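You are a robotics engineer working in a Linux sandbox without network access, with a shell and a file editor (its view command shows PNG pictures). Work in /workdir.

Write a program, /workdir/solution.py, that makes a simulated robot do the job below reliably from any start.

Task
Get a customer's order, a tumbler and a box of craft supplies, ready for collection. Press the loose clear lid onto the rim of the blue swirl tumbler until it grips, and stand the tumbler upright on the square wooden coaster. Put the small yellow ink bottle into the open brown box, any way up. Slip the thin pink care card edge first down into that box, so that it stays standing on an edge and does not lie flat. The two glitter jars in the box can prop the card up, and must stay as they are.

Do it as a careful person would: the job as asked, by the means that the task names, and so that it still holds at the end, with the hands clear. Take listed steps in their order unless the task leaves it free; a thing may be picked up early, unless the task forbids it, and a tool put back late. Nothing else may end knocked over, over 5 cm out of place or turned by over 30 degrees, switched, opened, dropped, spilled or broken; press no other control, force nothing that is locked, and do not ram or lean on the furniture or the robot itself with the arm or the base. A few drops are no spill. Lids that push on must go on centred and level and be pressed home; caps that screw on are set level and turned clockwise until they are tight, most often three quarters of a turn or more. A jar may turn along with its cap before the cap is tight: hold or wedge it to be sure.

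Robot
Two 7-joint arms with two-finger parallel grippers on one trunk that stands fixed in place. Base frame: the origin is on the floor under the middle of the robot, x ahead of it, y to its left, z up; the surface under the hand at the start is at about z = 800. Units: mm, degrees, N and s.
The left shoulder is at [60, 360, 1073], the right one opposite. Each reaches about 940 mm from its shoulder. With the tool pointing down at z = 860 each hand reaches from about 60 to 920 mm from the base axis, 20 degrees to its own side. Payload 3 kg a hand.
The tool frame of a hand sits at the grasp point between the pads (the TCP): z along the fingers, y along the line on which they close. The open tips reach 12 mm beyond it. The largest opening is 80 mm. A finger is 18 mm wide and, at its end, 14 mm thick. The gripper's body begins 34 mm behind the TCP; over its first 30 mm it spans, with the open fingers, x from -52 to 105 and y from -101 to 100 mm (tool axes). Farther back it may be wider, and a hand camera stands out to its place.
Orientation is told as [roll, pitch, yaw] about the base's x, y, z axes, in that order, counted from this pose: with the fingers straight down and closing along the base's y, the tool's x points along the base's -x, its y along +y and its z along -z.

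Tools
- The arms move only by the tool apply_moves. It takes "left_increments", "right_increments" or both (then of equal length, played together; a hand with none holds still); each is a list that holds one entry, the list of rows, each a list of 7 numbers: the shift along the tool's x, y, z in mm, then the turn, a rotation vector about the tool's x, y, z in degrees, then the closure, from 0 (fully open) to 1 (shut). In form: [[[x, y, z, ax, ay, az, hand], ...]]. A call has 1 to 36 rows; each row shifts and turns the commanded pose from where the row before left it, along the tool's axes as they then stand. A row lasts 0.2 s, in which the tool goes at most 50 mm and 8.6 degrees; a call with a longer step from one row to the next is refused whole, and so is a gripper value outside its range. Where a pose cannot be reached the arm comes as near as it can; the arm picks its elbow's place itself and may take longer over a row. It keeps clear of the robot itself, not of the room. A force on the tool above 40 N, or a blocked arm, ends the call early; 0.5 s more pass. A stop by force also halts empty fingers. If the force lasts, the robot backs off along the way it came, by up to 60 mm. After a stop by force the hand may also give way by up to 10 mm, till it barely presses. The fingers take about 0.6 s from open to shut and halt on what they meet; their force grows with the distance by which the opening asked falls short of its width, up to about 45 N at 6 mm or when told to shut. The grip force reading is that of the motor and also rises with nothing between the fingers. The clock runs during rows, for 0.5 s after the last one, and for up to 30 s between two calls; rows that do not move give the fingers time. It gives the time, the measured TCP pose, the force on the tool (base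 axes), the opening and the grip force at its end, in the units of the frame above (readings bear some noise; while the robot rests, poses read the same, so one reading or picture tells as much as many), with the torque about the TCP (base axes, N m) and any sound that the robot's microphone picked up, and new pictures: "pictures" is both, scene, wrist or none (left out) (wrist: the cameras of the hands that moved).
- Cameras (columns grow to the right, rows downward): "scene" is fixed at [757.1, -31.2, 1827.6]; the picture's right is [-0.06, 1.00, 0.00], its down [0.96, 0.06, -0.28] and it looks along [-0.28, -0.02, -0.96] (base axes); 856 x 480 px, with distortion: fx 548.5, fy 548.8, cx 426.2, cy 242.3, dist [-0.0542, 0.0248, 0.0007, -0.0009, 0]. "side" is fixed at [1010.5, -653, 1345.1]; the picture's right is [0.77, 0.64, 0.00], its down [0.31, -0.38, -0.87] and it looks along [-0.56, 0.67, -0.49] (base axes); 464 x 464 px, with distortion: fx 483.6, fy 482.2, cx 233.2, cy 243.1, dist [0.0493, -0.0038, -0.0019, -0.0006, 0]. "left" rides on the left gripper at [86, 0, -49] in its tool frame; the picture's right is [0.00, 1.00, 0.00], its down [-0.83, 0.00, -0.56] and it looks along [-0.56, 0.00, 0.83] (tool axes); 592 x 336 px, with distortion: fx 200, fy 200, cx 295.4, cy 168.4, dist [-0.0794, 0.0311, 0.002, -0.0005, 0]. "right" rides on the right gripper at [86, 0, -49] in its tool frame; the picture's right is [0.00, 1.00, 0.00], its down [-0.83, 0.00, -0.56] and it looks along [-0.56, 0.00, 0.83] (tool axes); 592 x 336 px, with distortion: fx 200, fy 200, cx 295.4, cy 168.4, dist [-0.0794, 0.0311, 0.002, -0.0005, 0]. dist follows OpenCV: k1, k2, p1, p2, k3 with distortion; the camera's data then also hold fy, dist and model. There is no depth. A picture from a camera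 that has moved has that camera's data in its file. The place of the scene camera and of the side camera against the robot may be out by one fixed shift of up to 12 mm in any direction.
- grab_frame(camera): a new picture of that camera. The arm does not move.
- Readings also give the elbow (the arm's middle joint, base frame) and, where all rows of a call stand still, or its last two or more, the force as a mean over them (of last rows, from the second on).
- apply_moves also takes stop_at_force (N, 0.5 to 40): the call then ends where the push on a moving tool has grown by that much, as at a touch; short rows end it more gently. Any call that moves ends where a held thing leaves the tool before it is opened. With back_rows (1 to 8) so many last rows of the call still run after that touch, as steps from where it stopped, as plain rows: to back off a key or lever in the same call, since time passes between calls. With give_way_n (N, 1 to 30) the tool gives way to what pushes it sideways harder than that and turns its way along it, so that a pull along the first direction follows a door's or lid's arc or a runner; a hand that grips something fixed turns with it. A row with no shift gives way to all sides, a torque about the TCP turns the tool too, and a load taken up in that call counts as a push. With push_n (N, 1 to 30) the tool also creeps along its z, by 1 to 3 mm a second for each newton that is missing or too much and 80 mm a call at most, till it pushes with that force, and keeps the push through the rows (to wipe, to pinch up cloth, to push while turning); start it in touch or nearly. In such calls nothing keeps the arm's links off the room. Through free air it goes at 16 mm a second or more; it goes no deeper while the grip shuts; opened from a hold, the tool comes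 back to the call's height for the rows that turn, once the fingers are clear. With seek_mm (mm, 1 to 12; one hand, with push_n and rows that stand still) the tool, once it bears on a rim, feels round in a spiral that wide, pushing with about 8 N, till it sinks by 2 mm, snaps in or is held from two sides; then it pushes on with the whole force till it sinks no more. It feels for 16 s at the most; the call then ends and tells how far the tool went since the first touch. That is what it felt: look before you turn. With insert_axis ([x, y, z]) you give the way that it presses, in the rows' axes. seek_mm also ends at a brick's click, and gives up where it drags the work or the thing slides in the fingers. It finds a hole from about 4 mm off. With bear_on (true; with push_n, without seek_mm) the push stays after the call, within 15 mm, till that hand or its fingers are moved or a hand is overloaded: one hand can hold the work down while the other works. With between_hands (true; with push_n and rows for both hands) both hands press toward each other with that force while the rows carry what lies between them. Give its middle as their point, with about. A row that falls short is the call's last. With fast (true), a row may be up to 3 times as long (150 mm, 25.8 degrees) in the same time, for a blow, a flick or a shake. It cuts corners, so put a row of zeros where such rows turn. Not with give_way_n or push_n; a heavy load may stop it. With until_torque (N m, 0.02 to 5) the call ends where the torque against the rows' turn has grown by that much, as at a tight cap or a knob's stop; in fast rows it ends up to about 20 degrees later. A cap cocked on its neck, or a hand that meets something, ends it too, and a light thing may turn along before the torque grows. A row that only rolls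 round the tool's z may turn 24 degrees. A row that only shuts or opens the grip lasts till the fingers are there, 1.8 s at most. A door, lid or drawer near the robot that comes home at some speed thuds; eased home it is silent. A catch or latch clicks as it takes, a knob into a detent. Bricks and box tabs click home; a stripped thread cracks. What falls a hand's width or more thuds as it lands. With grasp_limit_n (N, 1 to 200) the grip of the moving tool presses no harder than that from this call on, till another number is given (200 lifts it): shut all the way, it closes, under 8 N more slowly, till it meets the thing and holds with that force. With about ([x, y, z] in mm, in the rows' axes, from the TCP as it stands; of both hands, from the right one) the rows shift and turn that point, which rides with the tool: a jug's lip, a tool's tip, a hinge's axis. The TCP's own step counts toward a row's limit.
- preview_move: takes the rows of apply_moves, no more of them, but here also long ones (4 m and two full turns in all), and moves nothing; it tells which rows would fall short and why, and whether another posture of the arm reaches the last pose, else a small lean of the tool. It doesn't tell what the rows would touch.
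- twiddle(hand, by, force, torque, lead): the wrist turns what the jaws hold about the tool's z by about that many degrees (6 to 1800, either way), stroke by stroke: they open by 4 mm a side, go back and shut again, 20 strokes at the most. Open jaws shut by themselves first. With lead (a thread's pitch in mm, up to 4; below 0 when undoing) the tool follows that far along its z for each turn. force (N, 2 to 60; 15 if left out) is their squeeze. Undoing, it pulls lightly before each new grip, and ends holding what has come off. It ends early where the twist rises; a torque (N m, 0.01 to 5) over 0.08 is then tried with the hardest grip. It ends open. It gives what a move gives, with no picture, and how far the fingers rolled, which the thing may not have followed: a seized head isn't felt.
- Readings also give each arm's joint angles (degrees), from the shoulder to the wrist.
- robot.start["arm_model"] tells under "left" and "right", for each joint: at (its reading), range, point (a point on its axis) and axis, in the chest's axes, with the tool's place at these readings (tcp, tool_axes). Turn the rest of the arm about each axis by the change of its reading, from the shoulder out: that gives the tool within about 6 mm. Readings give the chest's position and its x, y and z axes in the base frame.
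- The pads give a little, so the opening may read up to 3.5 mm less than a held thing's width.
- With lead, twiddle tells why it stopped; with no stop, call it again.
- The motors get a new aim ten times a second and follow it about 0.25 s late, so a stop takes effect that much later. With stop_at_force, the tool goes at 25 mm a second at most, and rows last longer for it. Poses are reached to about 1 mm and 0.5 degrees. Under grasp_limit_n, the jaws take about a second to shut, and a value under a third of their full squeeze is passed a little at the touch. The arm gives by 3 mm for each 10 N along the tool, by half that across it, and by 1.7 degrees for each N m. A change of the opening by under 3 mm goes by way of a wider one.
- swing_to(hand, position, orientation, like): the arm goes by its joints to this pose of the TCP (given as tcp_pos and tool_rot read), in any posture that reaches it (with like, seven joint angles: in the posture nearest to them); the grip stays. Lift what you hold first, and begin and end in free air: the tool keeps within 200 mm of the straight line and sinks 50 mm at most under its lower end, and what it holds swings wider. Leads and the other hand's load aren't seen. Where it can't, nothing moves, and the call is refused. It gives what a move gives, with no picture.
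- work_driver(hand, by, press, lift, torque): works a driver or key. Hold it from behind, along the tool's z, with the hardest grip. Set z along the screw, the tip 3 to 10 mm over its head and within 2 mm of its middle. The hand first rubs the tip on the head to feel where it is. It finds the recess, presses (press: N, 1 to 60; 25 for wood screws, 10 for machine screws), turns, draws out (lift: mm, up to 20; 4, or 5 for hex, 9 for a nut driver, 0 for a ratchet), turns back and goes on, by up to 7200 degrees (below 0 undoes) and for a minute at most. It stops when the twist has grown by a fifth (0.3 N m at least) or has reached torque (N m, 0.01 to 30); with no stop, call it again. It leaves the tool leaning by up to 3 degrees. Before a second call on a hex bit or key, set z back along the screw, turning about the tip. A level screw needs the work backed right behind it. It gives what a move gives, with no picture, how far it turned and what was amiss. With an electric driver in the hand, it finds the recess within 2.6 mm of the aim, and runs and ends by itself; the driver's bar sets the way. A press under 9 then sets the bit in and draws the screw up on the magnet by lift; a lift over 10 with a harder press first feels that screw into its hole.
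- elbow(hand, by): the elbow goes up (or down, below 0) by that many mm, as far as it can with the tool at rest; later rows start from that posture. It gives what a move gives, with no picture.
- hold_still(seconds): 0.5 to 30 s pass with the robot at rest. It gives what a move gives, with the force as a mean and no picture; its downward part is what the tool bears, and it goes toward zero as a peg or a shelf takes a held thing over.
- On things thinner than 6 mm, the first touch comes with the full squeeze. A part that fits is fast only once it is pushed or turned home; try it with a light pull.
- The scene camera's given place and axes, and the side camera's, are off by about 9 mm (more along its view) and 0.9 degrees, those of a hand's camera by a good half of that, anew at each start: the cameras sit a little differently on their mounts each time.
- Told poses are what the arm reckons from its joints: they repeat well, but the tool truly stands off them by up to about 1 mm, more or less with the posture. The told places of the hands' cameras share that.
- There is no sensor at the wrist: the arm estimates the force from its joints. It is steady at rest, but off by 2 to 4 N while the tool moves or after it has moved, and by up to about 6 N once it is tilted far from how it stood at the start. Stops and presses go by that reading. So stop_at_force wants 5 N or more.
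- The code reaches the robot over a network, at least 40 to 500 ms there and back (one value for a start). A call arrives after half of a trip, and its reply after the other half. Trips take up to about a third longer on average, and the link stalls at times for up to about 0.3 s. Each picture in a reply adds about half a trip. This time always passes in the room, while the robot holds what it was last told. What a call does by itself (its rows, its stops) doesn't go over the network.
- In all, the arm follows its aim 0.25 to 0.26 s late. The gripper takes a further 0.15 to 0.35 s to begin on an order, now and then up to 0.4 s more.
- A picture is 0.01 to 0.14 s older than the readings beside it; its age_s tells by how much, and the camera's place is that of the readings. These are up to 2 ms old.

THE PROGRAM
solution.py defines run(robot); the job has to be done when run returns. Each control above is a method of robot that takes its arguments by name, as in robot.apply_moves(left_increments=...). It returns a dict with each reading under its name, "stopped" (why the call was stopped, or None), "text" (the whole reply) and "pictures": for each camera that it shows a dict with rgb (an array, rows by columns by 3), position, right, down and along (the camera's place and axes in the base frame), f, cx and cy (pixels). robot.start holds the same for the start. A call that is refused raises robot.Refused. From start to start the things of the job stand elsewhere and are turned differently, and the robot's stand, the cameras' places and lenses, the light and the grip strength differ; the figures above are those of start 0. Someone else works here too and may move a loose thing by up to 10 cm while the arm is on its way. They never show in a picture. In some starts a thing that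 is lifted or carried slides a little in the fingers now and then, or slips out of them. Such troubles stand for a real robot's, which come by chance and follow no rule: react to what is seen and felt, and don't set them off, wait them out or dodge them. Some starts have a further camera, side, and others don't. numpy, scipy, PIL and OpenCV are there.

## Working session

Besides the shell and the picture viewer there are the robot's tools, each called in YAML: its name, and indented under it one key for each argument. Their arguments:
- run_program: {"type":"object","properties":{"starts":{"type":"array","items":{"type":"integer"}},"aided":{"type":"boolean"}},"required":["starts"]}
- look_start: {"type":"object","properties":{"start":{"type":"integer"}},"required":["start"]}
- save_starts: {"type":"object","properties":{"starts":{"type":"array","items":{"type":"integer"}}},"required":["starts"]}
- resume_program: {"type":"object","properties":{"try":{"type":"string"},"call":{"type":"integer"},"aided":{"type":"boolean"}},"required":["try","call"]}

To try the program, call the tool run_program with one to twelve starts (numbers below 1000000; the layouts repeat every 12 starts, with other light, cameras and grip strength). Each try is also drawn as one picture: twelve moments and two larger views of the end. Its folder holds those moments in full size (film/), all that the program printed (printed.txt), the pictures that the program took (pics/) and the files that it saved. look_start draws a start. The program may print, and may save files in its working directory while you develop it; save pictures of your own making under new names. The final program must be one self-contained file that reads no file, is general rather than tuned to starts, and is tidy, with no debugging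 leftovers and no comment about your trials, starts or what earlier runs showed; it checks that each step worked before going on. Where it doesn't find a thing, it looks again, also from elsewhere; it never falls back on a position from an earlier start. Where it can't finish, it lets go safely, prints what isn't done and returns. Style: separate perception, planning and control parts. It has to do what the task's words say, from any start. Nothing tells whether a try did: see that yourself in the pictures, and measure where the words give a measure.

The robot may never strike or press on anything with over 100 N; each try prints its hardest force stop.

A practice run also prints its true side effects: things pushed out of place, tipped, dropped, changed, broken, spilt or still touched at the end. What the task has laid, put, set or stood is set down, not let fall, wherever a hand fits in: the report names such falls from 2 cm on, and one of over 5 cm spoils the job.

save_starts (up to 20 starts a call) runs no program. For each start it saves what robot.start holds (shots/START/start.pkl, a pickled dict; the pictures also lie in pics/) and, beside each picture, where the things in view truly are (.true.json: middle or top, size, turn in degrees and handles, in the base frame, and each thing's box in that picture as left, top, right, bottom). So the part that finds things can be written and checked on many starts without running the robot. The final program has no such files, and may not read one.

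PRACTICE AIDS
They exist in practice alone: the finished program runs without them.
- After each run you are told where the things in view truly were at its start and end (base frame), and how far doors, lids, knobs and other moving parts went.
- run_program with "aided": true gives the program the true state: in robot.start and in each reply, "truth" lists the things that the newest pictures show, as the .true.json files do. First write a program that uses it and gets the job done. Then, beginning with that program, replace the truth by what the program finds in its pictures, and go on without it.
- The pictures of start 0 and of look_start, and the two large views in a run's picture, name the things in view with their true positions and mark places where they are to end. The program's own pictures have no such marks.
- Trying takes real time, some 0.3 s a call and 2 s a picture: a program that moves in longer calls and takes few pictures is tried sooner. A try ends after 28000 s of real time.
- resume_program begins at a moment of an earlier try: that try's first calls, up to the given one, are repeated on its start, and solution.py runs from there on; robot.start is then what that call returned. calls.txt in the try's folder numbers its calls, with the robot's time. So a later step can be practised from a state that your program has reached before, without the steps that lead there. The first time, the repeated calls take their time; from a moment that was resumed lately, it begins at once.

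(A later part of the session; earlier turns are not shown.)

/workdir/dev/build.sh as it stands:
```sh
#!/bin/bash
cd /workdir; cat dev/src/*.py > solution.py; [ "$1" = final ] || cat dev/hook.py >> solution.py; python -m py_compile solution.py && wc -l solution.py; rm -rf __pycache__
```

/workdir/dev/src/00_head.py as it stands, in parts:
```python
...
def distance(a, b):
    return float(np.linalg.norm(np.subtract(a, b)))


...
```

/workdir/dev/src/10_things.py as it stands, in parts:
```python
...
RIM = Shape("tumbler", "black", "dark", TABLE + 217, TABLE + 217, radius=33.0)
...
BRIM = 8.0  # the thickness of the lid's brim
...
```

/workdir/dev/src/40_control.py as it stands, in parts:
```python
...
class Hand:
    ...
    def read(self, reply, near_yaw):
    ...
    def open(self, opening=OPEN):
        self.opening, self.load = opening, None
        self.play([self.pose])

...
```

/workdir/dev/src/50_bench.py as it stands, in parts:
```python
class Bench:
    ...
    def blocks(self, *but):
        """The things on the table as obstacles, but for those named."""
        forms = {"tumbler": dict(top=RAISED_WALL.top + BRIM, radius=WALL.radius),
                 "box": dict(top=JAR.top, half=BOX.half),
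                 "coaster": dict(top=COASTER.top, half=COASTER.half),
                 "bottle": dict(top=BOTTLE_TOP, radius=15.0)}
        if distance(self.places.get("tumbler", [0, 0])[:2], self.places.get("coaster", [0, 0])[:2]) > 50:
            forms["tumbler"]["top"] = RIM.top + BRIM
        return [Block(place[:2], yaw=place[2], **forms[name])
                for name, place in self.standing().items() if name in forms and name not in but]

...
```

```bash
                         for name, xy in self.mistaken)
            return votes / (1 + 2 * misses)

        best = max(agreed(views, shape), key=weight, default=None)
        if best and weight(best) >= least:
            self.note(shape, best[1])
        return shape.name in self.places

    def note(self, shape, sighting):
        self.places[shape.name] = sighting.place
        if sighting.jars:
            self.jars = sighting.jars

    def find(self, shape):
        """The thing's place; it is searched for if it is not known."""
        if shape.name not in self.places:
            self.survey()
            views, outlooks = list(self.survey_views), self.outlooks()
            while not self.pick_out(shape, views, 0.8):
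                view = next(outlooks, None)
                if view is not None:
                    views.append(view)
                elif self.pick_out(shape, views, 0.3):
                    break
                else:
                    raise Setback(f"the {shape.name} is nowhere to be seen")
        return self.places[shape.name]

    def sight(self, view, shape):
        """The thing in a close view, looked for round its last place; None if it does not show."""
        tumbler = self.standing().get("tumbler")
        if shape.name != "tumbler" and tumbler is not None:
            view.hide(WALL.corners(tumbler, RAISED_WALL.top, 2))
        return sighting_near(view, shape, self.places[shape.name])

    def track(self, hand, shape):
        """Takes the thing's place from the hand's camera. Tells by how much it has changed; None
        if it does not show."""
        last, sighting = self.places[shape.name], self.sight(hand.view(), shape)
        if sighting is None:
            return None
        self.note(shape, sighting)
        return sighting.place - last

    def forget(self, shape):
        self.mistaken.append((shape.name, self.places.pop(shape.name)[:2]))
        raise Setback(f"the {shape.name} is not where it was thought to be")

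    def inspect(self, shape):
        """Measures the thing's place with an empty hand, from up to three sides."""
        place = self.find(shape)
        for turn, up in ((0, 0), (45, 100), (-45, 100)):
            options = vantages(self.nearest_hands(place), shape, place, turn, up)
            hand, (pose,) = choose(options, self.blocks())
            self.travel(hand, pose)
            if self.track(hand, shape) is not None:
                return self.places[shape.name]
        return self.forget(shape)

    def calibrate(self, hand, shape):
        """Measures how the hand's camera sits, from pictures of one thing taken all round."""
        pictures, seen = [], []
        low = max(shape.top + 43, TABLE + 160)
        for yaw, z in ((0, low + 100), (-45, low), (60, low), (165, low)):
            options = circuit_poses(hand, self.find(shape)[:2], -hand.outward * yaw, z)
            self.travel(hand, choose(options, self.blocks())[1][0])
            pictures.append(hand.picture())
            seen.append(self.sight(hand.view(pictures[-1]), shape) or self.forget(shape))
            self.note(shape, seen[-1])
        mount, place, miss = solve_mount(shape, pictures, seen)
        if miss < 1.5:
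            seen = [fit(View(picture, mount), shape, place, (3, 2)) for picture in pictures]
            mount, place, miss = solve_mount(shape, pictures, seen)
        if not miss < 1.0:
            raise Setback(f"the pictures of the {shape.name} do not agree")
        hand.mount, self.places[shape.name] = mount, place

    def approach(self, shape, plan):
        """Brings a hand to the first of the poses that plan gives, and looks. If the thing is
        elsewhere by then, it plans anew. Gives the hand and the second pose, set right."""
        for _ in range(4):
            hand, stops = plan()
            self.travel(hand, stops[0])
            change = self.track(hand, shape)
            if change is None:
                raise Setback(f"the {shape.name} does not show where it stood")
            if np.hypot(*change[:2]) < 8 and abs(change[2]) < 3:
                return hand, shifted(stops[1], change[:2])
        raise Setback(f"the {shape.name} does not keep still")

    def refit(self, view, shape, place):
        return fit(view, shape, place, (4, 3, 2))

    def confirm(self, hand, shape, place=None, within=4.0):
        """A last look from close by, to see that the thing has not been moved."""
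        place = self.places[shape.name] if place is None else place
        sighting = self.refit(hand.view(), shape, place)
        if sighting.shown > 0.25 and (sighting.quality < 0.3
                                      or distance(sighting.place[:2], place[:2]) > within):
            raise Setback(f"the {shape.name} has been moved")

E
cat > src/60_job.py <<'E'

# ----------------------------------------------------------------------------------------------
# The job
# ----------------------------------------------------------------------------------------------

class Job(Bench):
    """The steps of the job. Each raises Setback unless it has seen or felt that it worked."""

    def __init__(self, robot):
        super().__init__(robot)
        self.tumbler = RIM  # the shape by which it shows at present
        self.edge = None
        self.upset = False  # whether a step was broken off

    def attempt(self, step, tries=5):
        """Tries a step, clearing up after each setback. Tells whether it worked."""
        for _ in range(tries):
            try:
                if self.upset:
                    self.clear_up()
                step()
                return True
            except Setback as setback:
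                print(f"Setback: {setback}.")
                self.upset = True
        return False

    def clear_up(self):
        """Sets down what is held where it was taken from, and draws the hand clear."""
        hand = self.busy
        if hand.load and hand.load.name == "card":
            self.lay_card_back(hand)
        elif hand.load:
            self.travel(hand, raised(hand.load.grasp, 25))
            hand.lower(32, force=5)
        hand.open(min(hand.width + 20, OPEN))
        hand.follow([backed(hand.pose, 60)], step=15)
        if abs(hand.pose[3]) > 45:
            self.turn_upright(hand)
        self.upset = False

    def look_round(self):
        """Finds the things roughly, and measures the mounts of the hands' cameras."""
        self.survey()
        for shape in (RIM, LID, COASTER, BOX, CAP, CARD):
            self.pick_out(shape, self.survey_views, 0.8)
        for hand in self.hands:
            targets = sorted((RIM, CARD, COASTER), key=lambda shape: distance(
                self.find(shape)[:2], (550, 250 * hand.outward)))
            for shape in targets:
                if hand.mount is None:
                    self.attempt(lambda: self.calibrate(hand, shape), tries=1)
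            if hand.mount is None:
                raise Setback(f"the mount of the {hand.side} camera could not be measured")

    def finish(self):
        for hand in self.hands:
            self.park(hand)

    # The lid

    def take_lid(self):
        def plan():
            lid, rim = self.places["lid"], self.places["tumbler"]
            return choose(lid_visits(self.nearest_hands(rim), lid, rim), self.blocks(), wanted=12)

        for shape in (BOX, RIM, LID):
            self.inspect(shape)
        hand, grasp = self.approach(LID, plan)
        hand.settle(raised(grasp, 45))
        self.confirm(hand, LID)
        hand.settle(raised(grasp, 18), within=0.4)
        if hand.lower(hand.pose[2] - grasp[2], force=8):
            raise Setback("the fingers came down on the lid")
        hand.settle(grasp, within=0.4)
        hand.take("lid", LID.corners(self.places["lid"], LID.top, 1) + [0, 0, 1])
        hand.rise(30, step=10)
        return hand

    def lay_lid(self):
        hand = self.take_lid()
        grasp = hand.load.grasp
        middle = (lift(self.places["lid"][:2], LID.top) - grasp[:3]) @ tool_axes(grasp) * [1, 0, 1]

        def plan():
            seat = make_pose(self.places["tumbler"], RIM.top + BRIM, grasp[5], grasp[4])
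            seat = shifted(seat, -tool_axes(seat) @ middle)
            return hand, [shifted(seat, lift(35 * heading(seat[5]), 75)), seat]

        over, near, *way = lid_entry(self.approach(RIM, plan)[1], self.places["tumbler"])
        hand.move(over)
        hand.sounds = ""
        for _ in range(3):
            hand.settle(near, within=0.7)
            hand.follow(way, step=1.5, turn=1.3, stop_at_force=7)
            print("seat", hand.pose - way[-1])
            if hand.pose[2] - way[-1][2] < 2.0 and abs(hand.pose[4] - way[-1][4]) < 1.5:
                break
            hand.rise(14, step=4)
        else:
            raise Setback("the lid does not go into the rim")
        hand.settle(way[-1], within=0.7)
        if not hand.lower(6, force=5, step=1):
            raise Setback("the tumbler is not under the lid")
        print("seated", hand.pose - way[-1], hand.sounds)
        hand.open()
        self.tumbler = WALL
        del self.places["lid"]
        hand.rise(40)

    def press_lid(self):
        if self.tumbler is RIM:
            raise Setback("the lid is not on the tumbler")
        rim = self.find(WALL)
        hands = sorted(self.hands, key=lambda hand: hand is not self.busy)
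        hand, (touch,) = choose(press_visits(hands, rim), self.blocks())
        self.travel(hand, raised(touch, 25))
        hand.open(0.0)
        hand.settle(raised(touch, 12))
        if not hand.lower(20, step=2):
            self.inspect(WALL)
            raise Setback("the fingers did not meet the lid")
        met = hand.pose
        print("press height", met[2] - touch[2], hand.sounds)
        if met[2] - touch[2] > 3.0:
            raise Setback("the lid stands proud of the rim")
        for depth in (6, 10, 13):  # the arm gives, so the force grows with the depth
            hand.follow([raised(met, -depth)] * 3, step=2)
            print("pressed", hand.pose[2] - touch[2], hand.force, hand.sounds)
            if "snap" in hand.sounds:
                break
        hand.move(raised(touch, 30), step=10)
        if "snap" not in hand.sounds:
            raise Setback("the lid has not snapped home")

    # The tumbler

    def stand_tumbler(self):
        def plan():
            coaster = self.places["coaster"]
            options = tumbler_visits(self.nearest_hands(coaster), wall, self.places["tumbler"],
                                     coaster)
            chosen[:] = choose(options, self.blocks("tumbler"), wanted=15, last_hang=205)
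            return chosen

        wall, chosen = RAISED_WALL if self.tumbler is RAISED_WALL else WALL, []
        self.inspect(COASTER)
        self.inspect(wall)
        hand, grasp = self.approach(wall, plan)
        stand = chosen[1][2]
        level = grasp[4] > 45
        hand.settle(backed(grasp, 65 if level else 42))
        hand.move(grasp, step=4, stop_at_force=6)
        hand.take("tumbler", WALL.corners(self.places["tumbler"], wall.top + BRIM, 1))
        self.tumbler = WALL
        hand.rise(20, step=7)
        over = raised(stand, CLUTTER - COASTER.top)
        if level:
            self.travel(hand, over)
        else:
            _, stand = self.approach(COASTER, lambda: self.plan_stand(hand, stand))
        hand.settle(raised(stand, 15))
        self.confirm(hand, COASTER)
        met = hand.lower(21, force=5)
        print("stand height", hand.pose[2] - stand[2])
        if not met:
            raise Setback("the tumbler did not come to stand on the coaster")
        hand.open()
        self.places["tumbler"], self.tumbler = np.r_[self.places["coaster"][:2], 0], RAISED_WALL
        hand.move(backed(hand.pose, 120 if level else 75), step=15)
        if not level:
            hand.move(shifted(hand.pose, -80 * heading(stand[5])))
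        change = self.track(hand, RAISED_WALL)
        print("tumbler off the coaster's middle", change)
        if change is None or np.hypot(*change[:2]) > 12:
            raise Setback("the tumbler does not stand in the middle of the coaster")

    def plan_stand(self, hand, stand):
        held = hand.load.corners.mean(axis=0) @ tool_axes(stand).T
        stand = np.r_[self.places["coaster"][:2] - held[:2], stand[2:]]
        return hand, [raised(stand, CLUTTER - COASTER.top), stand]

    # The bottle

    def plan_berth(self, hands):
        return choose(berth_visits(hands, self.places["box"]), self.blocks(), wanted=7)

    def look_at_box(self, hand):
        """Measures the box anew, with a load in the hand."""
        def plan():
            return hand, choose(vantages([hand], BOX, self.places["box"]), self.blocks())[1] * 2

        self.approach(BOX, plan)

    def pack_bottle(self):
        def plan():
            bottle = self.places["bottle"]
            hand, (berth,) = self.plan_berth(self.nearest_hands(bottle))
            return choose(bottle_visits(hand, bottle, berth[5]), self.blocks("bottle"))

        self.inspect(BOX)
        self.inspect(CAP)
        hand, grasp = self.approach(CAP, plan)
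        hand.open(50.0)
        hand.settle(raised(grasp, 48))
        self.confirm(hand, CAP)
        if hand.lower(hand.pose[2] - grasp[2], force=8):
            raise Setback("the fingers came down on the bottle")
        hand.take("bottle", CAP.corners(self.places["bottle"], BOTTLE_TOP, 5), force=25)
        hand.rise(20, step=10)
        self.look_at_box(hand)
        _, (berth,) = self.plan_berth([hand])
        self.travel(hand, raised(berth, 110))
        self.confirm(hand, BOX, within=999)
        hand.settle(raised(berth, 25))
        met = hand.lower(30, force=5)
        print("bottle height", hand.pose[2] - berth[2])
        if not met:
            raise Setback("the bottle did not come to stand in the box")
        hand.open(38.0)
        del self.places["bottle"]
        hand.rise(110)
        self.refit(hand.view(), CAP, np.r_[berth[:2], 0])

    # The card

    def measure_edge(self):
        """Finds the table's edge, and measures it abreast of the card."""
        rough = find_table_edge(self.survey_views, Edge(np.array([400.0, 0.0]), 0.0), 130, 12, 900)
        if rough is not None:
            card = self.places["card"]
            over = rough.at_depth(card[:2], 95)
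            hand, (pose,) = choose(((hand, [make_pose(over, TABLE + z, rough.inward, 25)])
                                    for hand in self.nearest_hands(card) for z in (160, 280)),
                                   self.blocks())
            self.travel(hand, pose)
            guess = Edge(rough.at_depth(card[:2], 0), rough.inward)
            self.edge = find_table_edge([hand.view()], guess, 30, 4, 400)
            print("edge", self.edge)
        if self.edge is None:
            self.survey()
            raise Setback("the table's edge does not show")

    def slide_card(self, hand, goal, turning):
        def plan():
            options = slide_visits(hand, self.places["card"], goal, turning, self.edge)
            return choose(options, self.blocks(), wanted=15)

        self.approach(CARD, plan)
        _, (_, start, end) = plan()
        hand.open(OPEN if turning else 30.0)
        hand.settle(raised(start, 12))
        self.confirm(hand, CARD)
        if not hand.lower(20, step=2):
            raise Setback("the fingers did not meet the card")
        hand.follow([raised(hand.pose, -3.5)], step=2)
        hand.follow([at_height(end, hand.pose[2])], step=10, turn=4)
        self.places["card"] = self.places["card"] + (hand.pose - start)[[0, 1, 5]]
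        hand.rise(10, step=5)
        hand.rise(100)
        if self.track(hand, CARD) is None:
            raise Setback("the card did not slide along with the fingers")
        print("card at", self.places["card"], "goal", goal, turning)

    def offer_card(self):
        """Slides the card to where it juts out over the table's edge."""
        card = self.inspect(CARD)
        if self.edge is None:
            self.measure_edge()
        hand, goal = plan_pinch(self.nearest_hands(card), card, self.edge, self.blocks())
        for _ in range(8):
            card = self.places["card"]
            slide = next_slide(card, goal, self.edge)
            if slide is None:
                return hand, np.r_[card[:2], goal[2] + wrap(card[2] - goal[2], 180)]
            self.slide_card(hand, *slide)
        raise Setback("the card will not slide to the table's edge")

    def turn_level(self, hand, pose):
        self.travel(hand, make_pose(pose, TABLE + 250, pose[5]))
        if not hand.load:
            hand.open(30.0)
        hand.swing(pose, LEVEL_POSTURE)

    def turn_upright(self, hand):
        """Brings a hand that lies on its side up over the table, and points it down."""
        ahead = tool_axes(hand.pose)[:2, 2]
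        over = at_height(shifted(hand.pose, 70 * ahead), TABLE + 220)
        hand.move(at_height(hand.pose, over[2]), over)
        upright = make_pose(over[:2] + 30 * ahead, TABLE + 250, -90 * hand.outward)
        like = hand.model.solve(upright, DOWN_POSTURE, rounds=40)
        hand.swing(upright, DOWN_POSTURE if like is None else like)

    def lay_card_back(self, hand):
        pinch = hand.load.grasp
        if abs(hand.pose[3]) < 45:
            self.turn_level(hand, raised(backed(pinch, -30), 190))
        hand.move(at_height(pinch, hand.pose[2]), raised(pinch, 20), step=20)
        hand.move(raised(pinch, 4), step=4)

    def pack_card(self):
        def plan():
            return choose(slot_visits(hand, self.places["box"], self.jars), self.blocks())

        self.inspect(BOX)
        hand, card = self.offer_card()
        high, near, pinch = pinch_route(hand, card)
        self.turn_level(hand, high)
        hand.move(near, step=25)
        hand.settle(near)
        hand.move(pinch, step=5, stop_at_force=8)
        hand.take("card", CARD.corners(card, CARD.top + 4, 2) - [0, 0, 2])
        hand.rise(20, step=7)
        self.turn_upright(hand)
        self.look_at_box(hand)
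        _, (entry, slot) = plan()
        self.travel(hand, entry)
        hand.settle(backed(slot, 100))
        self.confirm(hand, BOX, within=999)
        hand.move(slot, step=8)
        self.refit(hand.view(), JAR, np.r_[min(self.jars, key=lambda xy: xy @ heading(slot[5])), 0])
        hand.open(40.0)
        del self.places["card"]
        hand.move(backed(slot, 100), step=15)
        self.inspect(BOX)


def run(robot):
    job = Job(robot)
    steps = {"laying the lid on the tumbler": job.lay_lid,
             "pressing the lid home": job.press_lid,
             "standing the tumbler on the coaster": job.stand_tumbler,
             "putting the ink bottle into the box": job.pack_bottle,
             "slipping the card into the box": job.pack_card}
    ready = job.attempt(job.look_round)
    for name, step in steps.items():
        if not (ready and job.attempt(step)):
            print(f"Not done: {name}.")
    if not job.attempt(job.finish):
        print("Not done: drawing the hands clear.")
E
python - <<'E'
def sub(f,a,b):
    s=open(f).read(); assert s.count(a)>=1,(f,a); open(f,'w').write(s.replace(a,b,1))
sub('src/00_head.py','def between(','''def bearing(start, goal):
    return float(np.degrees(np.arctan2(goal[1] - start[1], goal[0] - start[0])))


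def between(''')
sub('src/30_planning.py','''        self.axes = np.array(model["axis"])''','''        self.shoulder = self.points[0, :2]
        self.axes = np.array(model["axis"])''')
sub('src/22_fit.py','''    edges: dict = field''','''    shown: float  # the share of the outline that nothing hides
    edges: dict = field''')
sub('src/22_fit.py','''1.6, 1.0), kept)''','''1.6, 1.0),
                    edges["visible"].mean(), kept)''')
sub('src/24_find.py','''WORKSPACE = ''','''def sighting_near(view, shape, last):
    """The thing round its last place, turned as little as its symmetry allows; None if it does
    not show. Right at that place a poorer fit will do."""
    found = [sighting for sighting in sightings(view, shape, around(last, 130), [last])
             if sighting.quality >= (0.4 if distance(sighting.place[:2], last[:2]) < 6 else 0.6)]
    if not found:
        return None
    best = found[0]
    if not shape.radius:
        yaw = last[2] + wrap(best.place[2] - last[2], 90 if shape is COASTER else 180)
        if abs(yaw - best.place[2]) > 1:
            again = fit(view, shape, np.r_[best.place[:2], yaw], (2,))
            best.place, best.edges = again.place, again.edges
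    return best


WORKSPACE = ''')
sub('src/24_find.py','''        return (np.asarray(xy) - self.point) @ heading(self.inward)
''','''        return (xy - self.point) @ heading(self.inward)

    def at_depth(self, xy, depth):
        """The point abreast of xy that lies so far inside the edge."""
        return xy + heading(self.inward) * (depth - self.depth(xy))
''')
sub('src/24_find.py','''            yaw = np.degrees(np.arctan2(span[1], span[0]))
''','''            yaw = bearing(one.place, other.place)
''')
sub('hook.py','''def _refit2(self,view,shape):
    last=self.places[shape.name].copy(); r=_refit(self,view,shape); t=_true.get(shape.name)
    print('   refit',shape.name,r.place-last, 'q %.2f'%r.quality,''','''def _refit2(self,view,shape,place):
    last=place.copy(); r=_refit(self,view,shape,place); t=_true.get(shape.name)
    print('   refit',shape.name,r.place-last, 'q %.2f shown %.2f'%(r.quality,r.shown),''')
sub('hook.py',"('SETBACK',","('Setback',")
sub('src/50_bench.py','''        if sighting.shown > 0.25 and (''','''        if within < 900 and sighting.shown > 0.25 and (''')
E
./build.sh; cat > t_plan1.py <<'E'
from load import *
import time
class Fake:
    def __init__(s,k): s.start=pickle.load(open(f'/workdir/shots/{k}/start.pkl','rb'))
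def put(h,p):
    for q in between(h.pose,p,60,20): h.joints=h.model.solve(q,h.joints,40)
    h.pose=p
def tr(name,f):
    t=time.time()
    try: h,st=f(); print('  ',name,h.side,' '.join(str(np.round(s).astype(int)) for s in st[-2:]),'%.1fs'%(time.time()-t))
    except Setback as e: print('  ',name,'FAIL',e,'%.1fs'%(time.time()-t))
for k in range(12):
    j=Job(Fake(k)); j.places={n:np.array(p,float) for n,p in LAY[k].items()}; P=j.places
    for h in j.hands: put(h,make_pose((420,450*h.outward),1200,0))
    print(k)
    for sh in (BOX,RIM,LID,COASTER,WALL,CAP,CARD):
        for turn,up in ((0,0),(45,100),(-45,100)):
            try:
                h,(p,)=choose(vantages(j.nearest_hands(P[sh.name]),sh,P[sh.name],turn,up),j.blocks())
                if p[4] and turn==0: print('   vantage',sh.name,h.side,p)
            except Setback: print('   no vantage',sh.name,turn)
    tr('lid',lambda:choose(lid_visits(j.nearest_hands(P['tumbler']),P['lid'],P['tumbler']),j.blocks(),wanted=12))
    tr('tumb',lambda:choose(tumbler_visits(j.nearest_hands(P['coaster']),WALL,P['tumbler'],P['coaster']),j.blocks('tumbler'),wanted=15,last_hang=205))
E
python t_plan1.py
```

```text
1614 solution.py
0
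   vantage box left [ 695.28    0.   1038.35    0.    -20.      0.  ]
   lid right [ 590 -100  820    0    0  135] [ 591 -220 1030    0    0  135] 0.1s
   tumb right [ 591 -220 1000    0    0    0] [ 719 -238 1012    0    0    0] 0.0s
1
   vantage coaster right [ 885.28 -269.    962.35    0.    -20.      0.  ]
   lid right [490 -50 820   0   0  30] [ 525   62 1030    0    0   30] 0.1s
   tumb right [519  61 986   0  90 192] [ 935 -267  998    0   90  156] 0.2s
2
   lid right [ 540 -100  820    0    0    0] [ 493 -403 1030    0    0    0] 0.0s
   tumb right [ 493 -403 1000    0    0    0] [ 544 -240 1012    0    0    0] 0.0s
3
   lid right [ 540 -150  820    0    0  -45] [ 546 -286 1030    0    0  -45] 0.0s
   tumb right [ 546 -286 1000    0    0    0] [ 634 -449 1012    0    0    0] 0.0s
4
   lid right [540 -50 820   0   0   0] [ 539 -324 1030    0    0    0] 0.0s
   tumb right [ 539 -324 1000    0    0    0] [ 654 -236 1012    0    0    0] 0.0s
5
   lid right [540 -50 820   0   0 -15] [ 620 -150 1030    0    0  -15] 0.0s
   tumb right [ 620 -150 1000    0    0    0] [ 589 -285 1012    0    0    0] 0.0s
6
   lid right [ 540 -100  820    0    0    0] [ 499 -282 1030    0    0    0] 0.0s
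   tumb right [ 499 -282 1000    0    0    0] [ 650 -321 1012    0    0    0] 0.0s
7
   lid right [ 590 -150  820    0    0    0] [ 592 -340 1030    0    0    0] 0.0s
   tumb right [ 592 -340 1000    0    0    0] [ 714 -461 1012    0    0    0] 0.0s
8
   lid left [ 540 -100  820    0    0 -135] [ 522 -212 1030    0    0 -135] 0.1s
   tumb right [ 522 -212 1000    0    0    0] [ 657 -447 1012    0    0    0] 0.0s
9
   lid right [490 -50 820   0   0   0] [ 560 -326 1030    0    0    0] 0.0s
   tumb right [ 560 -326 1000    0    0    0] [ 478 -192 1012    0    0    0] 0.0s
10
   lid right [540 -50 820   0   0   0] [ 540 -373 1030    0    0    0] 0.0s
   tumb right [ 540 -373 1000    0    0    0] [ 547 -171 1012    0    0    0] 0.0s
11
   lid right [540 -50 820   0   0   0] [ 679 -314 1030    0    0    0] 0.0s
   tumb right [ 679 -314 1000    0    0    0] [ 602 -178 1012    0    0    0] 0.0s
```

```bash
cd /workdir/dev; python - <<'E'
def sub(f,a,b):
    s=open(f).read(); assert s.count(a)>=1,(f,a); open(f,'w').write(s.replace(a,b,1))
sub('src/50_bench.py','''        if distance(self.places.get("tumbler", [0, 0])[:2], self.places.get("coaster", [0, 0])[:2]) > 50:
            forms["tumbler"]["top"] = RIM.top + BRIM
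''','')
E
./build.sh
```

```text
1612 solution.py
```

run_program:
  starts: [36,25,38,41,34,44]
  aided: true

```text
start 36: the program ran to its end; ended at 570 s after 352 calls; force stops 0; side effects: none; picture: runs/023_start36/film.png
truly, at the start (base frame, mm): blue swirl tumbler middle [591.0, -220.0, 908.0], turned 148.0 degrees; wooden coaster middle [719.0, -238.0, 806.0], turned -3.0 degrees; yellow ink bottle middle [670.0, 240.0, 843.0], turned 0.0 degrees; packing box middle [750.0, 0.0, 844.0], turned -90.0 degrees; care card middle [620.0, -3.0, 801.0], turned -179.0 degrees; gift carton top [750.0, 0.0, 804.0], turned -90.0 degrees; ink bottle cap middle [670.0, 240.0, 873.0], turned 0.0 degrees; lid middle [750.0, 45.0, 887.0], turned -90.0 degrees; tumbler lid middle [590.0, -100.0, 807.0], turned -90.0 degrees; lid middle [750.0, -45.0, 887.0], turned -90.0 degrees; glitter jar middle [750.0, 45.0, 847.0], turned -90.0 degrees
truly, at the end (base frame, mm): blue swirl tumbler middle [719.0, -237.0, 920.0], turned 147.0 degrees; wooden coaster middle [719.0, -238.0, 806.0], turned -3.0 degrees; yellow ink bottle middle [749.0, 96.0, 847.0], turned -1.0 degrees; packing box middle [750.0, 0.0, 844.0], turned -90.0 degrees; care card middle [709.0, -2.0, 866.0], turned -180.0 degrees; gift carton top [750.0, 0.0, 804.0], turned -90.0 degrees; tumbler lid middle [719.0, -237.0, 1028.0], turned -97.0 degrees
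truly, parts that move: turner switch turns from -12 (shut) to 12 (open) degrees: -12 at the start, -12 to -12 on the way, -12 at the end; drive socket turns from 0 (shut) to 360 (open) degrees: 0 at the start, 0 to 0 on the way, 0 at the end
[60] EVENT out of reach
[60] Setback: the left hand did not get where it should.
[94] EVENT thud stopped in row 11 (left hand): the held thing left the tool; the commanded pose is now the measured one
[94] EVENT out of reach
[94] Setback: the lid has slipped out of the left hand.
[120] EVENT out of reach
[120] Setback: the left hand did not get where it should.
[148] EVENT out of reach
[148] Setback: the left hand did not get where it should.
[192] Setback: the right hand did not get where it should.

start 25: the program ran to its end; ended at 341 s after 234 calls; force stops 0; side effects: none; picture: runs/023_start25/film.png
truly, at the start (base frame, mm): blue swirl tumbler middle [525.0, 62.0, 908.0], turned 29.0 degrees; wooden coaster middle [940.0, -269.0, 806.0], turned -126.0 degrees; yellow ink bottle middle [570.0, 290.0, 843.0], turned 0.0 degrees; packing box middle [650.0, 50.0, 844.0], turned -90.0 degrees; care card middle [470.0, 257.0, 801.0], turned 134.0 degrees; gift carton top [650.0, 50.0, 804.0], turned -90.0 degrees; ink bottle cap middle [570.0, 290.0, 873.0], turned 0.0 degrees; ink bottle cap middle [715.0, -246.0, 873.0], turned -86.0 degrees; ink bottle cap middle [711.0, -301.0, 873.0], turned -71.0 degrees; ink bottle cap middle [710.0, -358.0, 873.0], turned -70.0 degrees; ink bottle cap middle [797.0, -273.0, 873.0], turned -89.0 degrees; turner switch middle [850.0, 354.0, 941.0], turned to -12.0 degrees (shut -12.0, open 12.0); white ink bottle middle [715.0, -246.0, 843.0], turned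 -86.0 degrees; lid middle [650.0, 95.0, 887.0], turned -90.0 degrees; ink bottle cap middle [713.0, -419.0, 873.0], turned -90.0 degrees; lid middle [650.0, 5.0, 887.0], turned -90.0 degrees
truly, at the end (base frame, mm): blue swirl tumbler middle [525.0, 62.0, 908.0], turned 29.0 degrees; wooden coaster middle [940.0, -269.0, 806.0], turned -126.0 degrees; yellow ink bottle middle [570.0, 290.0, 843.0], turned 0.0 degrees; packing box middle [650.0, 50.0, 844.0], turned -90.0 degrees; care card middle [484.0, 188.0, 801.0], turned 135.0 degrees; gift carton top [650.0, 50.0, 804.0], turned -90.0 degrees; ink bottle cap middle [570.0, 290.0, 873.0], turned 0.0 degrees; tumbler lid middle [525.0, 62.0, 1018.0], turned -97.0 degrees; ink bottle cap middle [712.0, -476.0, 873.0], turned -106.0 degrees; ink bottle cap middle [713.0, -419.0, 873.0], turned -90.0 degrees; ink bottle cap middle [710.0, -358.0, 873.0], turned -70.0 degrees
truly, parts that move: turner switch turns from -12 (shut) to 12 (open) degrees: -12 at the start, -12 to -12 on the way, -12 at the end; drive socket turns from 0 (shut) to 360 (open) degrees: 0 at the start, 0 to 0 on the way, 0 at the end; dial turns from 0 (shut) to 355 (open) degrees: 0 at the start, 0 to 0 on the way, 0 at the end
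[78] Setback: no way to reach the place was found.
[88] Setback: no way to reach the place was found.
[98] Setback: no way to reach the place was found.
[108] Setback: no way to reach the place was found.
[118] Setback: no way to reach the place was found.
[118] Not done: standing the tumbler on the coaster.
[135] Setback: no way to reach the place was found.
[143] Setback: no way to reach the place was found.
[151] Setback: no way to reach the place was found.
[159] Setback: no way to reach the place was found.
[167] Setback: no way to reach the place was found.
[167] Not done: putting the ink bottle into the box.
[183] EVENT moved card [470. 257. 801. 134.   0.] [505. 188. 801. 134.   0.]  in left [-22.   73.6  25.3] w 80.1
[185] Setback: the card has been moved.
[207] Setback: no way to reach the place was found.
[215] Setback: no way to reach the place was found.
[223] Setback: no way to reach the place was found.
[231] Setback: no way to reach the place was found.
[231] Not done: slipping the card into the box.

start 38: the program ran to its end; ended at 557 s after 402 calls; force stops 0; side effects: none; picture: runs/023_start38/film.png
truly, at the start (base frame, mm): blue swirl tumbler middle [493.0, -403.0, 908.0], turned 43.0 degrees; wooden coaster middle [544.0, -240.0, 806.0], turned -9.0 degrees; yellow ink bottle middle [620.0, 240.0, 843.0], turned 0.0 degrees; packing box middle [700.0, 0.0, 844.0], turned -90.0 degrees; care card middle [490.0, 187.0, 801.0], turned -97.0 degrees; gift carton top [700.0, 0.0, 804.0], turned -90.0 degrees; lid middle [700.0, 45.0, 887.0], turned -90.0 degrees; ink bottle cap middle [620.0, 240.0, 873.0], turned 0.0 degrees; lid middle [700.0, -45.0, 887.0], turned -90.0 degrees
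truly, at the end (base frame, mm): blue swirl tumbler middle [543.0, -241.0, 935.0], turned 43.0 degrees; wooden coaster middle [544.0, -240.0, 806.0], turned -9.0 degrees; yellow ink bottle middle [699.0, 94.0, 847.0], turned 0.0 degrees; packing box middle [700.0, 0.0, 844.0], turned -90.0 degrees; care card middle [675.0, 1.0, 866.0], turned 0.0 degrees; gift carton top [700.0, 0.0, 804.0], turned -90.0 degrees; tumbler lid middle [534.0, -257.0, 819.0], turned -80.0 degrees
truly, parts that move: turner switch turns from -12 (shut) to 12 (open) degrees: -12 at the start, -12 to -12 on the way, -12 at the end; drive socket turns from 0 (shut) to 360 (open) degrees: 0 at the start, 0 to 0 on the way, 0 at the end
[59] EVENT thud stopped in row 16 (right hand): the held thing left the tool; the commanded pose is now the measured one
[59] Setback: the lid has slipped out of the right hand.
[78] Setback: the lid is not where it was thought to be.
[104] Setback: the fingers came down on the lid.
[125] Setback: the fingers came down on the lid.
[149] Setback: the fingers came down on the lid.
[149] Not done: laying the lid on the tumbler.
[151] Setback: the lid is not on the tumbler.
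[153] Setback: the lid is not on the tumbler.
[155] Setback: the lid is not on the tumbler.
[157] Setback: the lid is not on the tumbler.
[159] Setback: the lid is not on the tumbler.
[159] Not done: pressing the lid home.
[190] Setback: the tumbler does not stand in the middle of the coaster.
[204] Setback: the tumbler does not show where it stood.
[221] Setback: the tumbler does not show where it stood.
[241] Setback: the tumbler does not show where it stood.
[261] Setback: the tumbler does not show where it stood.
[261] Not done: standing the tumbler on the coaster.

start 41: the program ran to its end; ended at 631 s after 344 calls; force stops 0; side effects: none; picture: runs/023_start41/film.png
truly, at the start (base frame, mm): blue swirl tumbler middle [620.0, -150.0, 908.0], turned -90.0 degrees; wooden coaster middle [589.0, -285.0, 806.0], turned -29.0 degrees; yellow ink bottle middle [620.0, 290.0, 843.0], turned 0.0 degrees; packing box middle [700.0, 50.0, 844.0], turned -90.0 degrees; care card middle [519.0, 203.0, 801.0], turned 141.0 degrees; gift carton top [700.0, 50.0, 804.0], turned -90.0 degrees; ink bottle cap middle [620.0, 290.0, 873.0], turned 0.0 degrees; lid middle [700.0, 95.0, 887.0], turned -90.0 degrees; lid middle [700.0, 5.0, 887.0], turned -90.0 degrees; tumbler lid middle [540.0, -50.0, 807.0], turned -90.0 degrees; ink bottle cap middle [765.0, -246.0, 873.0], turned -86.0 degrees
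truly, at the end (base frame, mm): blue swirl tumbler middle [585.0, -285.0, 920.0], turned -90.0 degrees; wooden coaster middle [589.0, -285.0, 806.0], turned -29.0 degrees; yellow ink bottle middle [674.0, 15.0, 817.0], turned -3.0 degrees; packing box middle [700.0, 50.0, 844.0], turned -90.0 degrees; care card middle [673.0, 48.0, 865.0], turned 1.0 degrees; tumbler lid middle [584.0, -285.0, 1030.0], turned -90.0 degrees
truly, parts that move: turner switch turns from -12 (shut) to 12 (open) degrees: -12 at the start, -12 to -12 on the way, -12 at the end; drive socket turns from 0 (shut) to 360 (open) degrees: 0 at the start, 0 to 0 on the way, 0 at the end
[135] EVENT None stopped in row 11 (left hand): the held thing left the tool; the commanded pose is now the measured one
[135] Setback: the bottle has slipped out of the left hand.
[149] Setback: the bottle is not where it was thought to be.
[193] Setback: the bottle is not where it was thought to be.
[227] Setback: the bottle is nowhere to be seen.
[262] Setback: the bottle is nowhere to be seen.
[262] Not done: putting the ink bottle into the box.

start 34: the program ran to its end; ended at 408 s after 262 calls; force stops 0; side effects: none; picture: runs/023_start34/film.png
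truly, at the start (base frame, mm): blue swirl tumbler middle [540.0, -373.0, 908.0], turned -26.0 degrees; wooden coaster middle [547.0, -171.0, 806.0], turned 93.0 degrees; yellow ink bottle middle [620.0, 290.0, 843.0], turned 0.0 degrees; packing box middle [700.0, 50.0, 844.0], turned -90.0 degrees; care card middle [552.0, 122.0, 801.0], turned -45.0 degrees; gift carton top [700.0, 50.0, 804.0], turned -90.0 degrees; ink bottle cap middle [620.0, 290.0, 873.0], turned 0.0 degrees; lid middle [700.0, 95.0, 887.0], turned -90.0 degrees; lid middle [700.0, 5.0, 887.0], turned -90.0 degrees; ink bottle cap middle [761.0, -301.0, 873.0], turned -71.0 degrees; ink bottle cap middle [761.0, -358.0, 873.0], turned -70.0 degrees; glitter jar middle [700.0, 95.0, 847.0], turned -90.0 degrees; ink bottle cap middle [765.0, -246.0, 873.0], turned -86.0 degrees; ink bottle cap middle [763.0, -419.0, 873.0], turned -89.0 degrees
truly, at the end (base frame, mm): blue swirl tumbler middle [547.0, -172.0, 920.0], turned -26.0 degrees; wooden coaster middle [547.0, -171.0, 806.0], turned 93.0 degrees; yellow ink bottle middle [700.0, 145.0, 847.0], turned -75.0 degrees; packing box middle [700.0, 50.0, 844.0], turned -90.0 degrees; care card middle [675.0, 50.0, 866.0], turned -180.0 degrees; gift carton top [700.0, 50.0, 804.0], turned -90.0 degrees; tumbler lid middle [546.0, -171.0, 1030.0], turned -90.0 degrees
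truly, parts that move: drive socket turns from 0 (shut) to 360 (open) degrees: 0 at the start, 0 to 0 on the way, 0 at the end; turner switch turns from -12 (shut) to 12 (open) degrees: -12 at the start, -12 to -12 on the way, -12 at the end
[151] EVENT moved card [552. 122. 801. -45.   0.] [545.  53. 801. -44.   0.]  in left [  6.7 -68.5  25.5] w 30.1
[153] Setback: the card has been moved.

start 44: the program ran to its end; ended at 358 s after 240 calls; force stops 0; side effects: none; picture: runs/023_start44/film.png
truly, at the start (base frame, mm): blue swirl tumbler middle [522.0, -212.0, 908.0], turned 38.0 degrees; wooden coaster middle [657.0, -447.0, 806.0], turned -123.0 degrees; yellow ink bottle middle [620.0, 240.0, 843.0], turned 0.0 degrees; packing box middle [700.0, 0.0, 844.0], turned -90.0 degrees; care card middle [513.0, 231.0, 801.0], turned -47.0 degrees; gift carton top [700.0, 0.0, 804.0], turned -90.0 degrees; ink bottle cap middle [620.0, 240.0, 873.0], turned 0.0 degrees; ink bottle cap middle [761.0, -351.0, 873.0], turned -71.0 degrees; ink bottle cap middle [761.0, -408.0, 873.0], turned -70.0 degrees; ink bottle cap middle [765.0, -296.0, 873.0], turned -86.0 degrees; lid middle [700.0, 45.0, 887.0], turned -90.0 degrees; ink bottle cap middle [763.0, -469.0, 873.0], turned -89.0 degrees; teal ink bottle middle [761.0, -351.0, 843.0], turned -71.0 degrees; ink bottle cap middle [762.0, -526.0, 873.0], turned -106.0 degrees; blue ink bottle middle [761.0, -408.0, 843.0], turned -70.0 degrees; white ink bottle middle [765.0, -296.0, 843.0], turned -86.0 degrees
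truly, at the end (base frame, mm): blue swirl tumbler middle [656.0, -447.0, 920.0], turned 37.0 degrees; wooden coaster middle [657.0, -447.0, 806.0], turned -123.0 degrees; yellow ink bottle middle [700.0, 95.0, 847.0], turned 0.0 degrees; packing box middle [700.0, 0.0, 844.0], turned -90.0 degrees; care card middle [675.0, 1.0, 866.0], turned -179.0 degrees; tumbler lid middle [656.0, -447.0, 1030.0], turned -90.0 degrees
truly, parts that move: turner switch turns from -12 (shut) to 12 (open) degrees: -12 at the start, -12 to -12 on the way, -12 at the end; drive socket turns from 0 (shut) to 360 (open) degrees: 0 at the start, 0 to 0 on the way, 0 at the end
```

```bash
cd /workdir; awk -F'[][]' '$2>=36 && $2<=100' runs/023_start36/trace.txt | cut -c1-170 | grep -v "see\|refit" | head -40; echo ......; awk -F'[][]' '$2>=54 && $2<=106' runs/023_start38/trace.txt | cut -c1-170 | head -40
```

```text
[37]    at right [ 590.5 -220.7 1127.9    0.     0.1    0. ] [-15.  -2.  29. 112.   1.  70.  14.]
[40]    at right [ 591.4 -108.1 1065.4    0.1   -0.1    0. ] [ -7.   8.  34. 110.  -5.  63.  29.]
[44]    at left [ 587.2 -100.7  952.6   -0.2   -9.9  -45.2] [  1.  40.  48.  97. -37.  49.  17.]
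[59]       true lid [590. -99. 837. -90.   0.]  in left [-0.5 -0.3 13.3] w 73.4
[60]       true lid [ 613. -232. 1091.  -90.    0.]  in left [-0.8 -0.6 12.7] w 73.4
[60] EVENT out of reach
[60] Setback: the left hand did not get where it should.
[61]       true lid [ 591. -101.  833.  -90.    0.]  in left [-0.9  0.1 13. ] w 73.4
[61]    at left [588.7 -98.8 845.6  -0.1 -10.1 -45.2] [  7.  47.  38.  98. -42.  39.  20.]
[62]       true lid [ 591. -100.  808.  -90.    0.]  in left [-0.7 -0.3 12.3] w 73.4
[62]        apply_moves stopped: stopped in row 11 (left hand): the force on the tool changed by as much as was asked; the commanded pose now lies on the row's line, as f
[66]    at right [ 694.7   -0.4 1039.4    0.   -19.8   -0.5] [  3.  30.  35.  92. -36.  50.  52.]
[69]    at right [ 590.1 -220.6 1126.3    0.2   -0.1   -0.2] [-20.  -2.  34. 113.   2.  69.  14.]
[72]    at right [590.  -97.9 975.1   0.1  -0.2 -59.8] [-10.  17.  39. 116. -14.  52.  95.]
[76]    at left [591.3 -99.1 946.3   0.   -9.7 -44.9] [  2.  40.  46.  97. -36.  49.  17.]
[93]       true lid [ 591. -100.  837.  -90.    1.]  in left [-0.9 -0.4 13. ] w 73.3
[94]       true lid [ 590. -100.  807. -103.    0.] 
[94]        apply_moves stopped: stopped in row 11 (left hand): the held thing left the tool; the commanded pose is now the measured one heard: thud
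[94] EVENT thud stopped in row 11 (left hand): the held thing left the tool; the commanded pose is now the measured one
[94] EVENT out of reach
[94] Setback: the lid has slipped out of the left hand.
[98]    at right [ 696.7   -0.6 1036.7   -0.3  -20.1   -0.8] [  6.  29.  31.  92. -34.  50.  51.]
......
[58]       true lid [ 540. -100.  838.  -90.    0.]  in right [ 1.5  0.3 12.9] w 73.8
[59]       true lid [ 534. -257.  819.  -80.    0.] 
[59]        apply_moves stopped: stopped in row 16 (right hand): the held thing left the tool; the commanded pose is now the measured one heard: thud
[59] EVENT thud stopped in row 16 (right hand): the held thing left the tool; the commanded pose is now the measured one
[59] Setback: the lid has slipped out of the right hand.
[63]    at left [ 699.2   -0.3 1047.7    0.1   -0.     0.5] [ 40.  37. -16.  69.  10.  75.  25.]
[65]    see box (array([699.6,  -0.1,  90.6]), 'q 1.00', 'err', array([-0.4, -0.1]))
[67]    at right [ 494.7 -402.9 1126.7   -0.3    0.1   -0.1] [-17. -22.  10. 133.   4.  69.  -9.]
[69]    see tumbler (array([ 493.6, -402.4,    0. ]), 'q 0.96', 'err', array([0.6, 0.6]))
[70]    at right [541.7 -99.4 974.7  -0.2   0.   -0.1] [ -2.   8.  31. 125.  -6.  48.  33.]
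[72]    see lid None
[73]    at right [ 540.4 -100.  1075.1    0.2   -0.1   45. ] [ -4.  -0.  32. 118.   0.  62. -17.]
[75]    see lid None
[76]    at right [ 541.3  -99.4 1075.6    0.     0.1  -45.1] [ -3.  -0.  32. 118.   0.  62.  73.]
[78]    see lid None
[78] Setback: the lid is not where it was thought to be.
[81]    at right [ 700.6    0.2 1047.2   -0.3    0.1    0.5] [  6.  42.  36.  68. -24.  78.  40.]
[83]    see box (array([700.6,  -0.1,  90. ]), 'q 1.00', 'err', array([ 0.6, -0.1]))
[84]    at right [ 493.1 -402.9 1126.1    0.1   -0.2    0.2] [-30. -24.  22. 133.   9.  69. -14.]
[86]    see tumbler (array([ 493.4, -402.3,    0. ]), 'q 0.95', 'err', array([0.4, 0.7]))
[93]    at right [ 527.4 -243.6  975.7   -0.1   -0.1   29.9] [-19.  -4.  33. 138.   3.  45. -18.]
[95]    see lid (array([ 539. , -254.1,    0. ]), 'q 0.72', 'err', array([5. , 2.9]))
[96]    at right [ 539.3 -253.6  950.9    0.     0.2   15.3] [-22.   1.  34. 138.  -1.  42.  -2.]
[98]    see lid (array([ 539.4, -254.9,    0. ]), 'q 0.65', 'err', array([5.4, 2.1]))
[101]    refit lid [-0.3 -0.5 -0. ] q 0.77 shown 1.00 err [5.1 1.6]
[104]        apply_moves stopped: stopped in row 6 (right hand): the force on the tool changed by as much as was asked; the commanded pose now lies on the row's line, as 
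[104] Setback: the fingers came down on the lid.
```

```bash
cd /workdir; awk -F'[][]' '$2>=125 && $2<=150' runs/023_start41/trace.txt | cut -c1-170 | head -30; echo ....; awk -F'[][]' '$2>=66 && $2<=90' runs/023_start25/trace.txt | cut -c1-170 | head; echo ...;  awk -F'[][]' '$2>=118 && $2<=136' runs/023_start25/trace.txt | cut -c1-170 | head -20; cat runs/023_start38/printed.txt | tail -5 | cut -c1-200
```

```text
[126]    see bottle (array([619.2, 290.8,  -0. ]), 'q 1.00', 'err', array([-0.8,  0.8]))
[130]    refit bottle [-0.4  0.4  0. ] q 0.76 shown 1.00 err [-1.2  1.2]
[134]       true bottle [620. 290. 862.   0.   0.]  in left [-0.3 -0.3 21.4] w 21.4
[135]       true bottle [669.  15. 817.  -5.  91.] 
[135]        apply_moves stopped: stopped in row 11 (left hand): the held thing left the tool; the commanded pose is now the measured one heard: None
[135] EVENT None stopped in row 11 (left hand): the held thing left the tool; the commanded pose is now the measured one
[135] Setback: the bottle has slipped out of the left hand.
[138]    at left [ 699.4   50.6 1047.6   -0.1   -0.2   -0. ] [28. 31. -2. 79.  1. 70. 25.]
[140]    see box (array([699.6,  50.8,  89.9]), 'q 1.00', 'err', array([-0.4,  0.8]))
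[141]    at left [ 619.6  291.7 1030.2    0.1   -0.    -0.1] [ 16.   5.  -9. 118.   1.  56.   6.]
[143]    see bottle None
[144]    at left [ 619.6  291.  1130.1   -0.2    0.5   45. ] [ 16.   1.  -9. 109.   1.  70.  52.]
[146]    see bottle None
[147]    at left [ 620.   290.7 1129.9    0.4    0.2  -45.1] [ 15.   1.  -8. 109.  -0.  70. -38.]
[149]    see bottle None
[149] Setback: the bottle is not where it was thought to be.
....
[66]    at right [ 523.7   62.6 1061.8    0.3    0.1   30. ] [-11.  27.  63. 100. -25.  69.  28.]
[69]        apply_moves stopped: stopped in row 9 (right hand): the force on the tool changed by as much as was asked; the commanded pose now lies on the row's line, as f
[69] press height 0.20000000000004547 snap
[70] pressed 0.20000000000004547 [ 1.3 -1.6 13.2] snap
[72]    at right [ 878.7 -265.4  960.8    0.2  -19.9   -0.1] [-16.  55.  37.  66. -40.  50.  25.]
[74]    see coaster (array([ 938.2, -269.1,   53.7]), 'q 0.82', 'err', array([-1.8, -0.1]))
[76]    at left [ 443.7   63.  1070.8    0.     0.1   -0.3] [ 25. -11.  12. 130.   3.  60.  35.]
[78]    see tumbler (array([521.9,  62.6,   0. ]), 'q 0.47', 'err', array([-3.1,  0.6]))
[78] Setback: no way to reach the place was found.
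[82]    at right [ 883.  -270.6  960.9    0.1  -19.7   -0.1] [-16.  56.  37.  64. -40.  51.  24.]
...
[118]    see tumbler (array([521.3,  61.3,   0. ]), 'q 0.51', 'err', array([-3.7, -0.7]))
[118] Setback: no way to reach the place was found.
[118] Not done: standing the tumbler on the coaster.
[121]    at left [ 650.5   49.5 1048.2    0.2    0.1    0.1] [24. 22.  5. 92. -2. 66. 29.]
[123]    see box (array([649.5,  49.2,  90. ]), 'q 0.99', 'err', array([-0.5, -0.8]))
[130]    at left [ 429.   149.8 1099.9    0.1    0.3    0.1] [ 18. -23.  11. 138.   5.  65.  26.]
[133]    at left [ 568.7  287.5 1031.2    0.1    0.    -0. ] [  9.  -3.  -1. 128.  -0.  55.   8.]
[135]    see bottle (array([569.7, 289.2,   0. ]), 'q 0.94', 'err', array([-0.3, -0.8]))
[135] Setback: no way to reach the place was found.
[204] Setback: the tumbler does not show where it stood.
[221] Setback: the tumbler does not show where it stood.
[241] Setback: the tumbler does not show where it stood.
[261] Setback: the tumbler does not show where it stood.
[261] Not done: standing the tumbler on the coaster.
```

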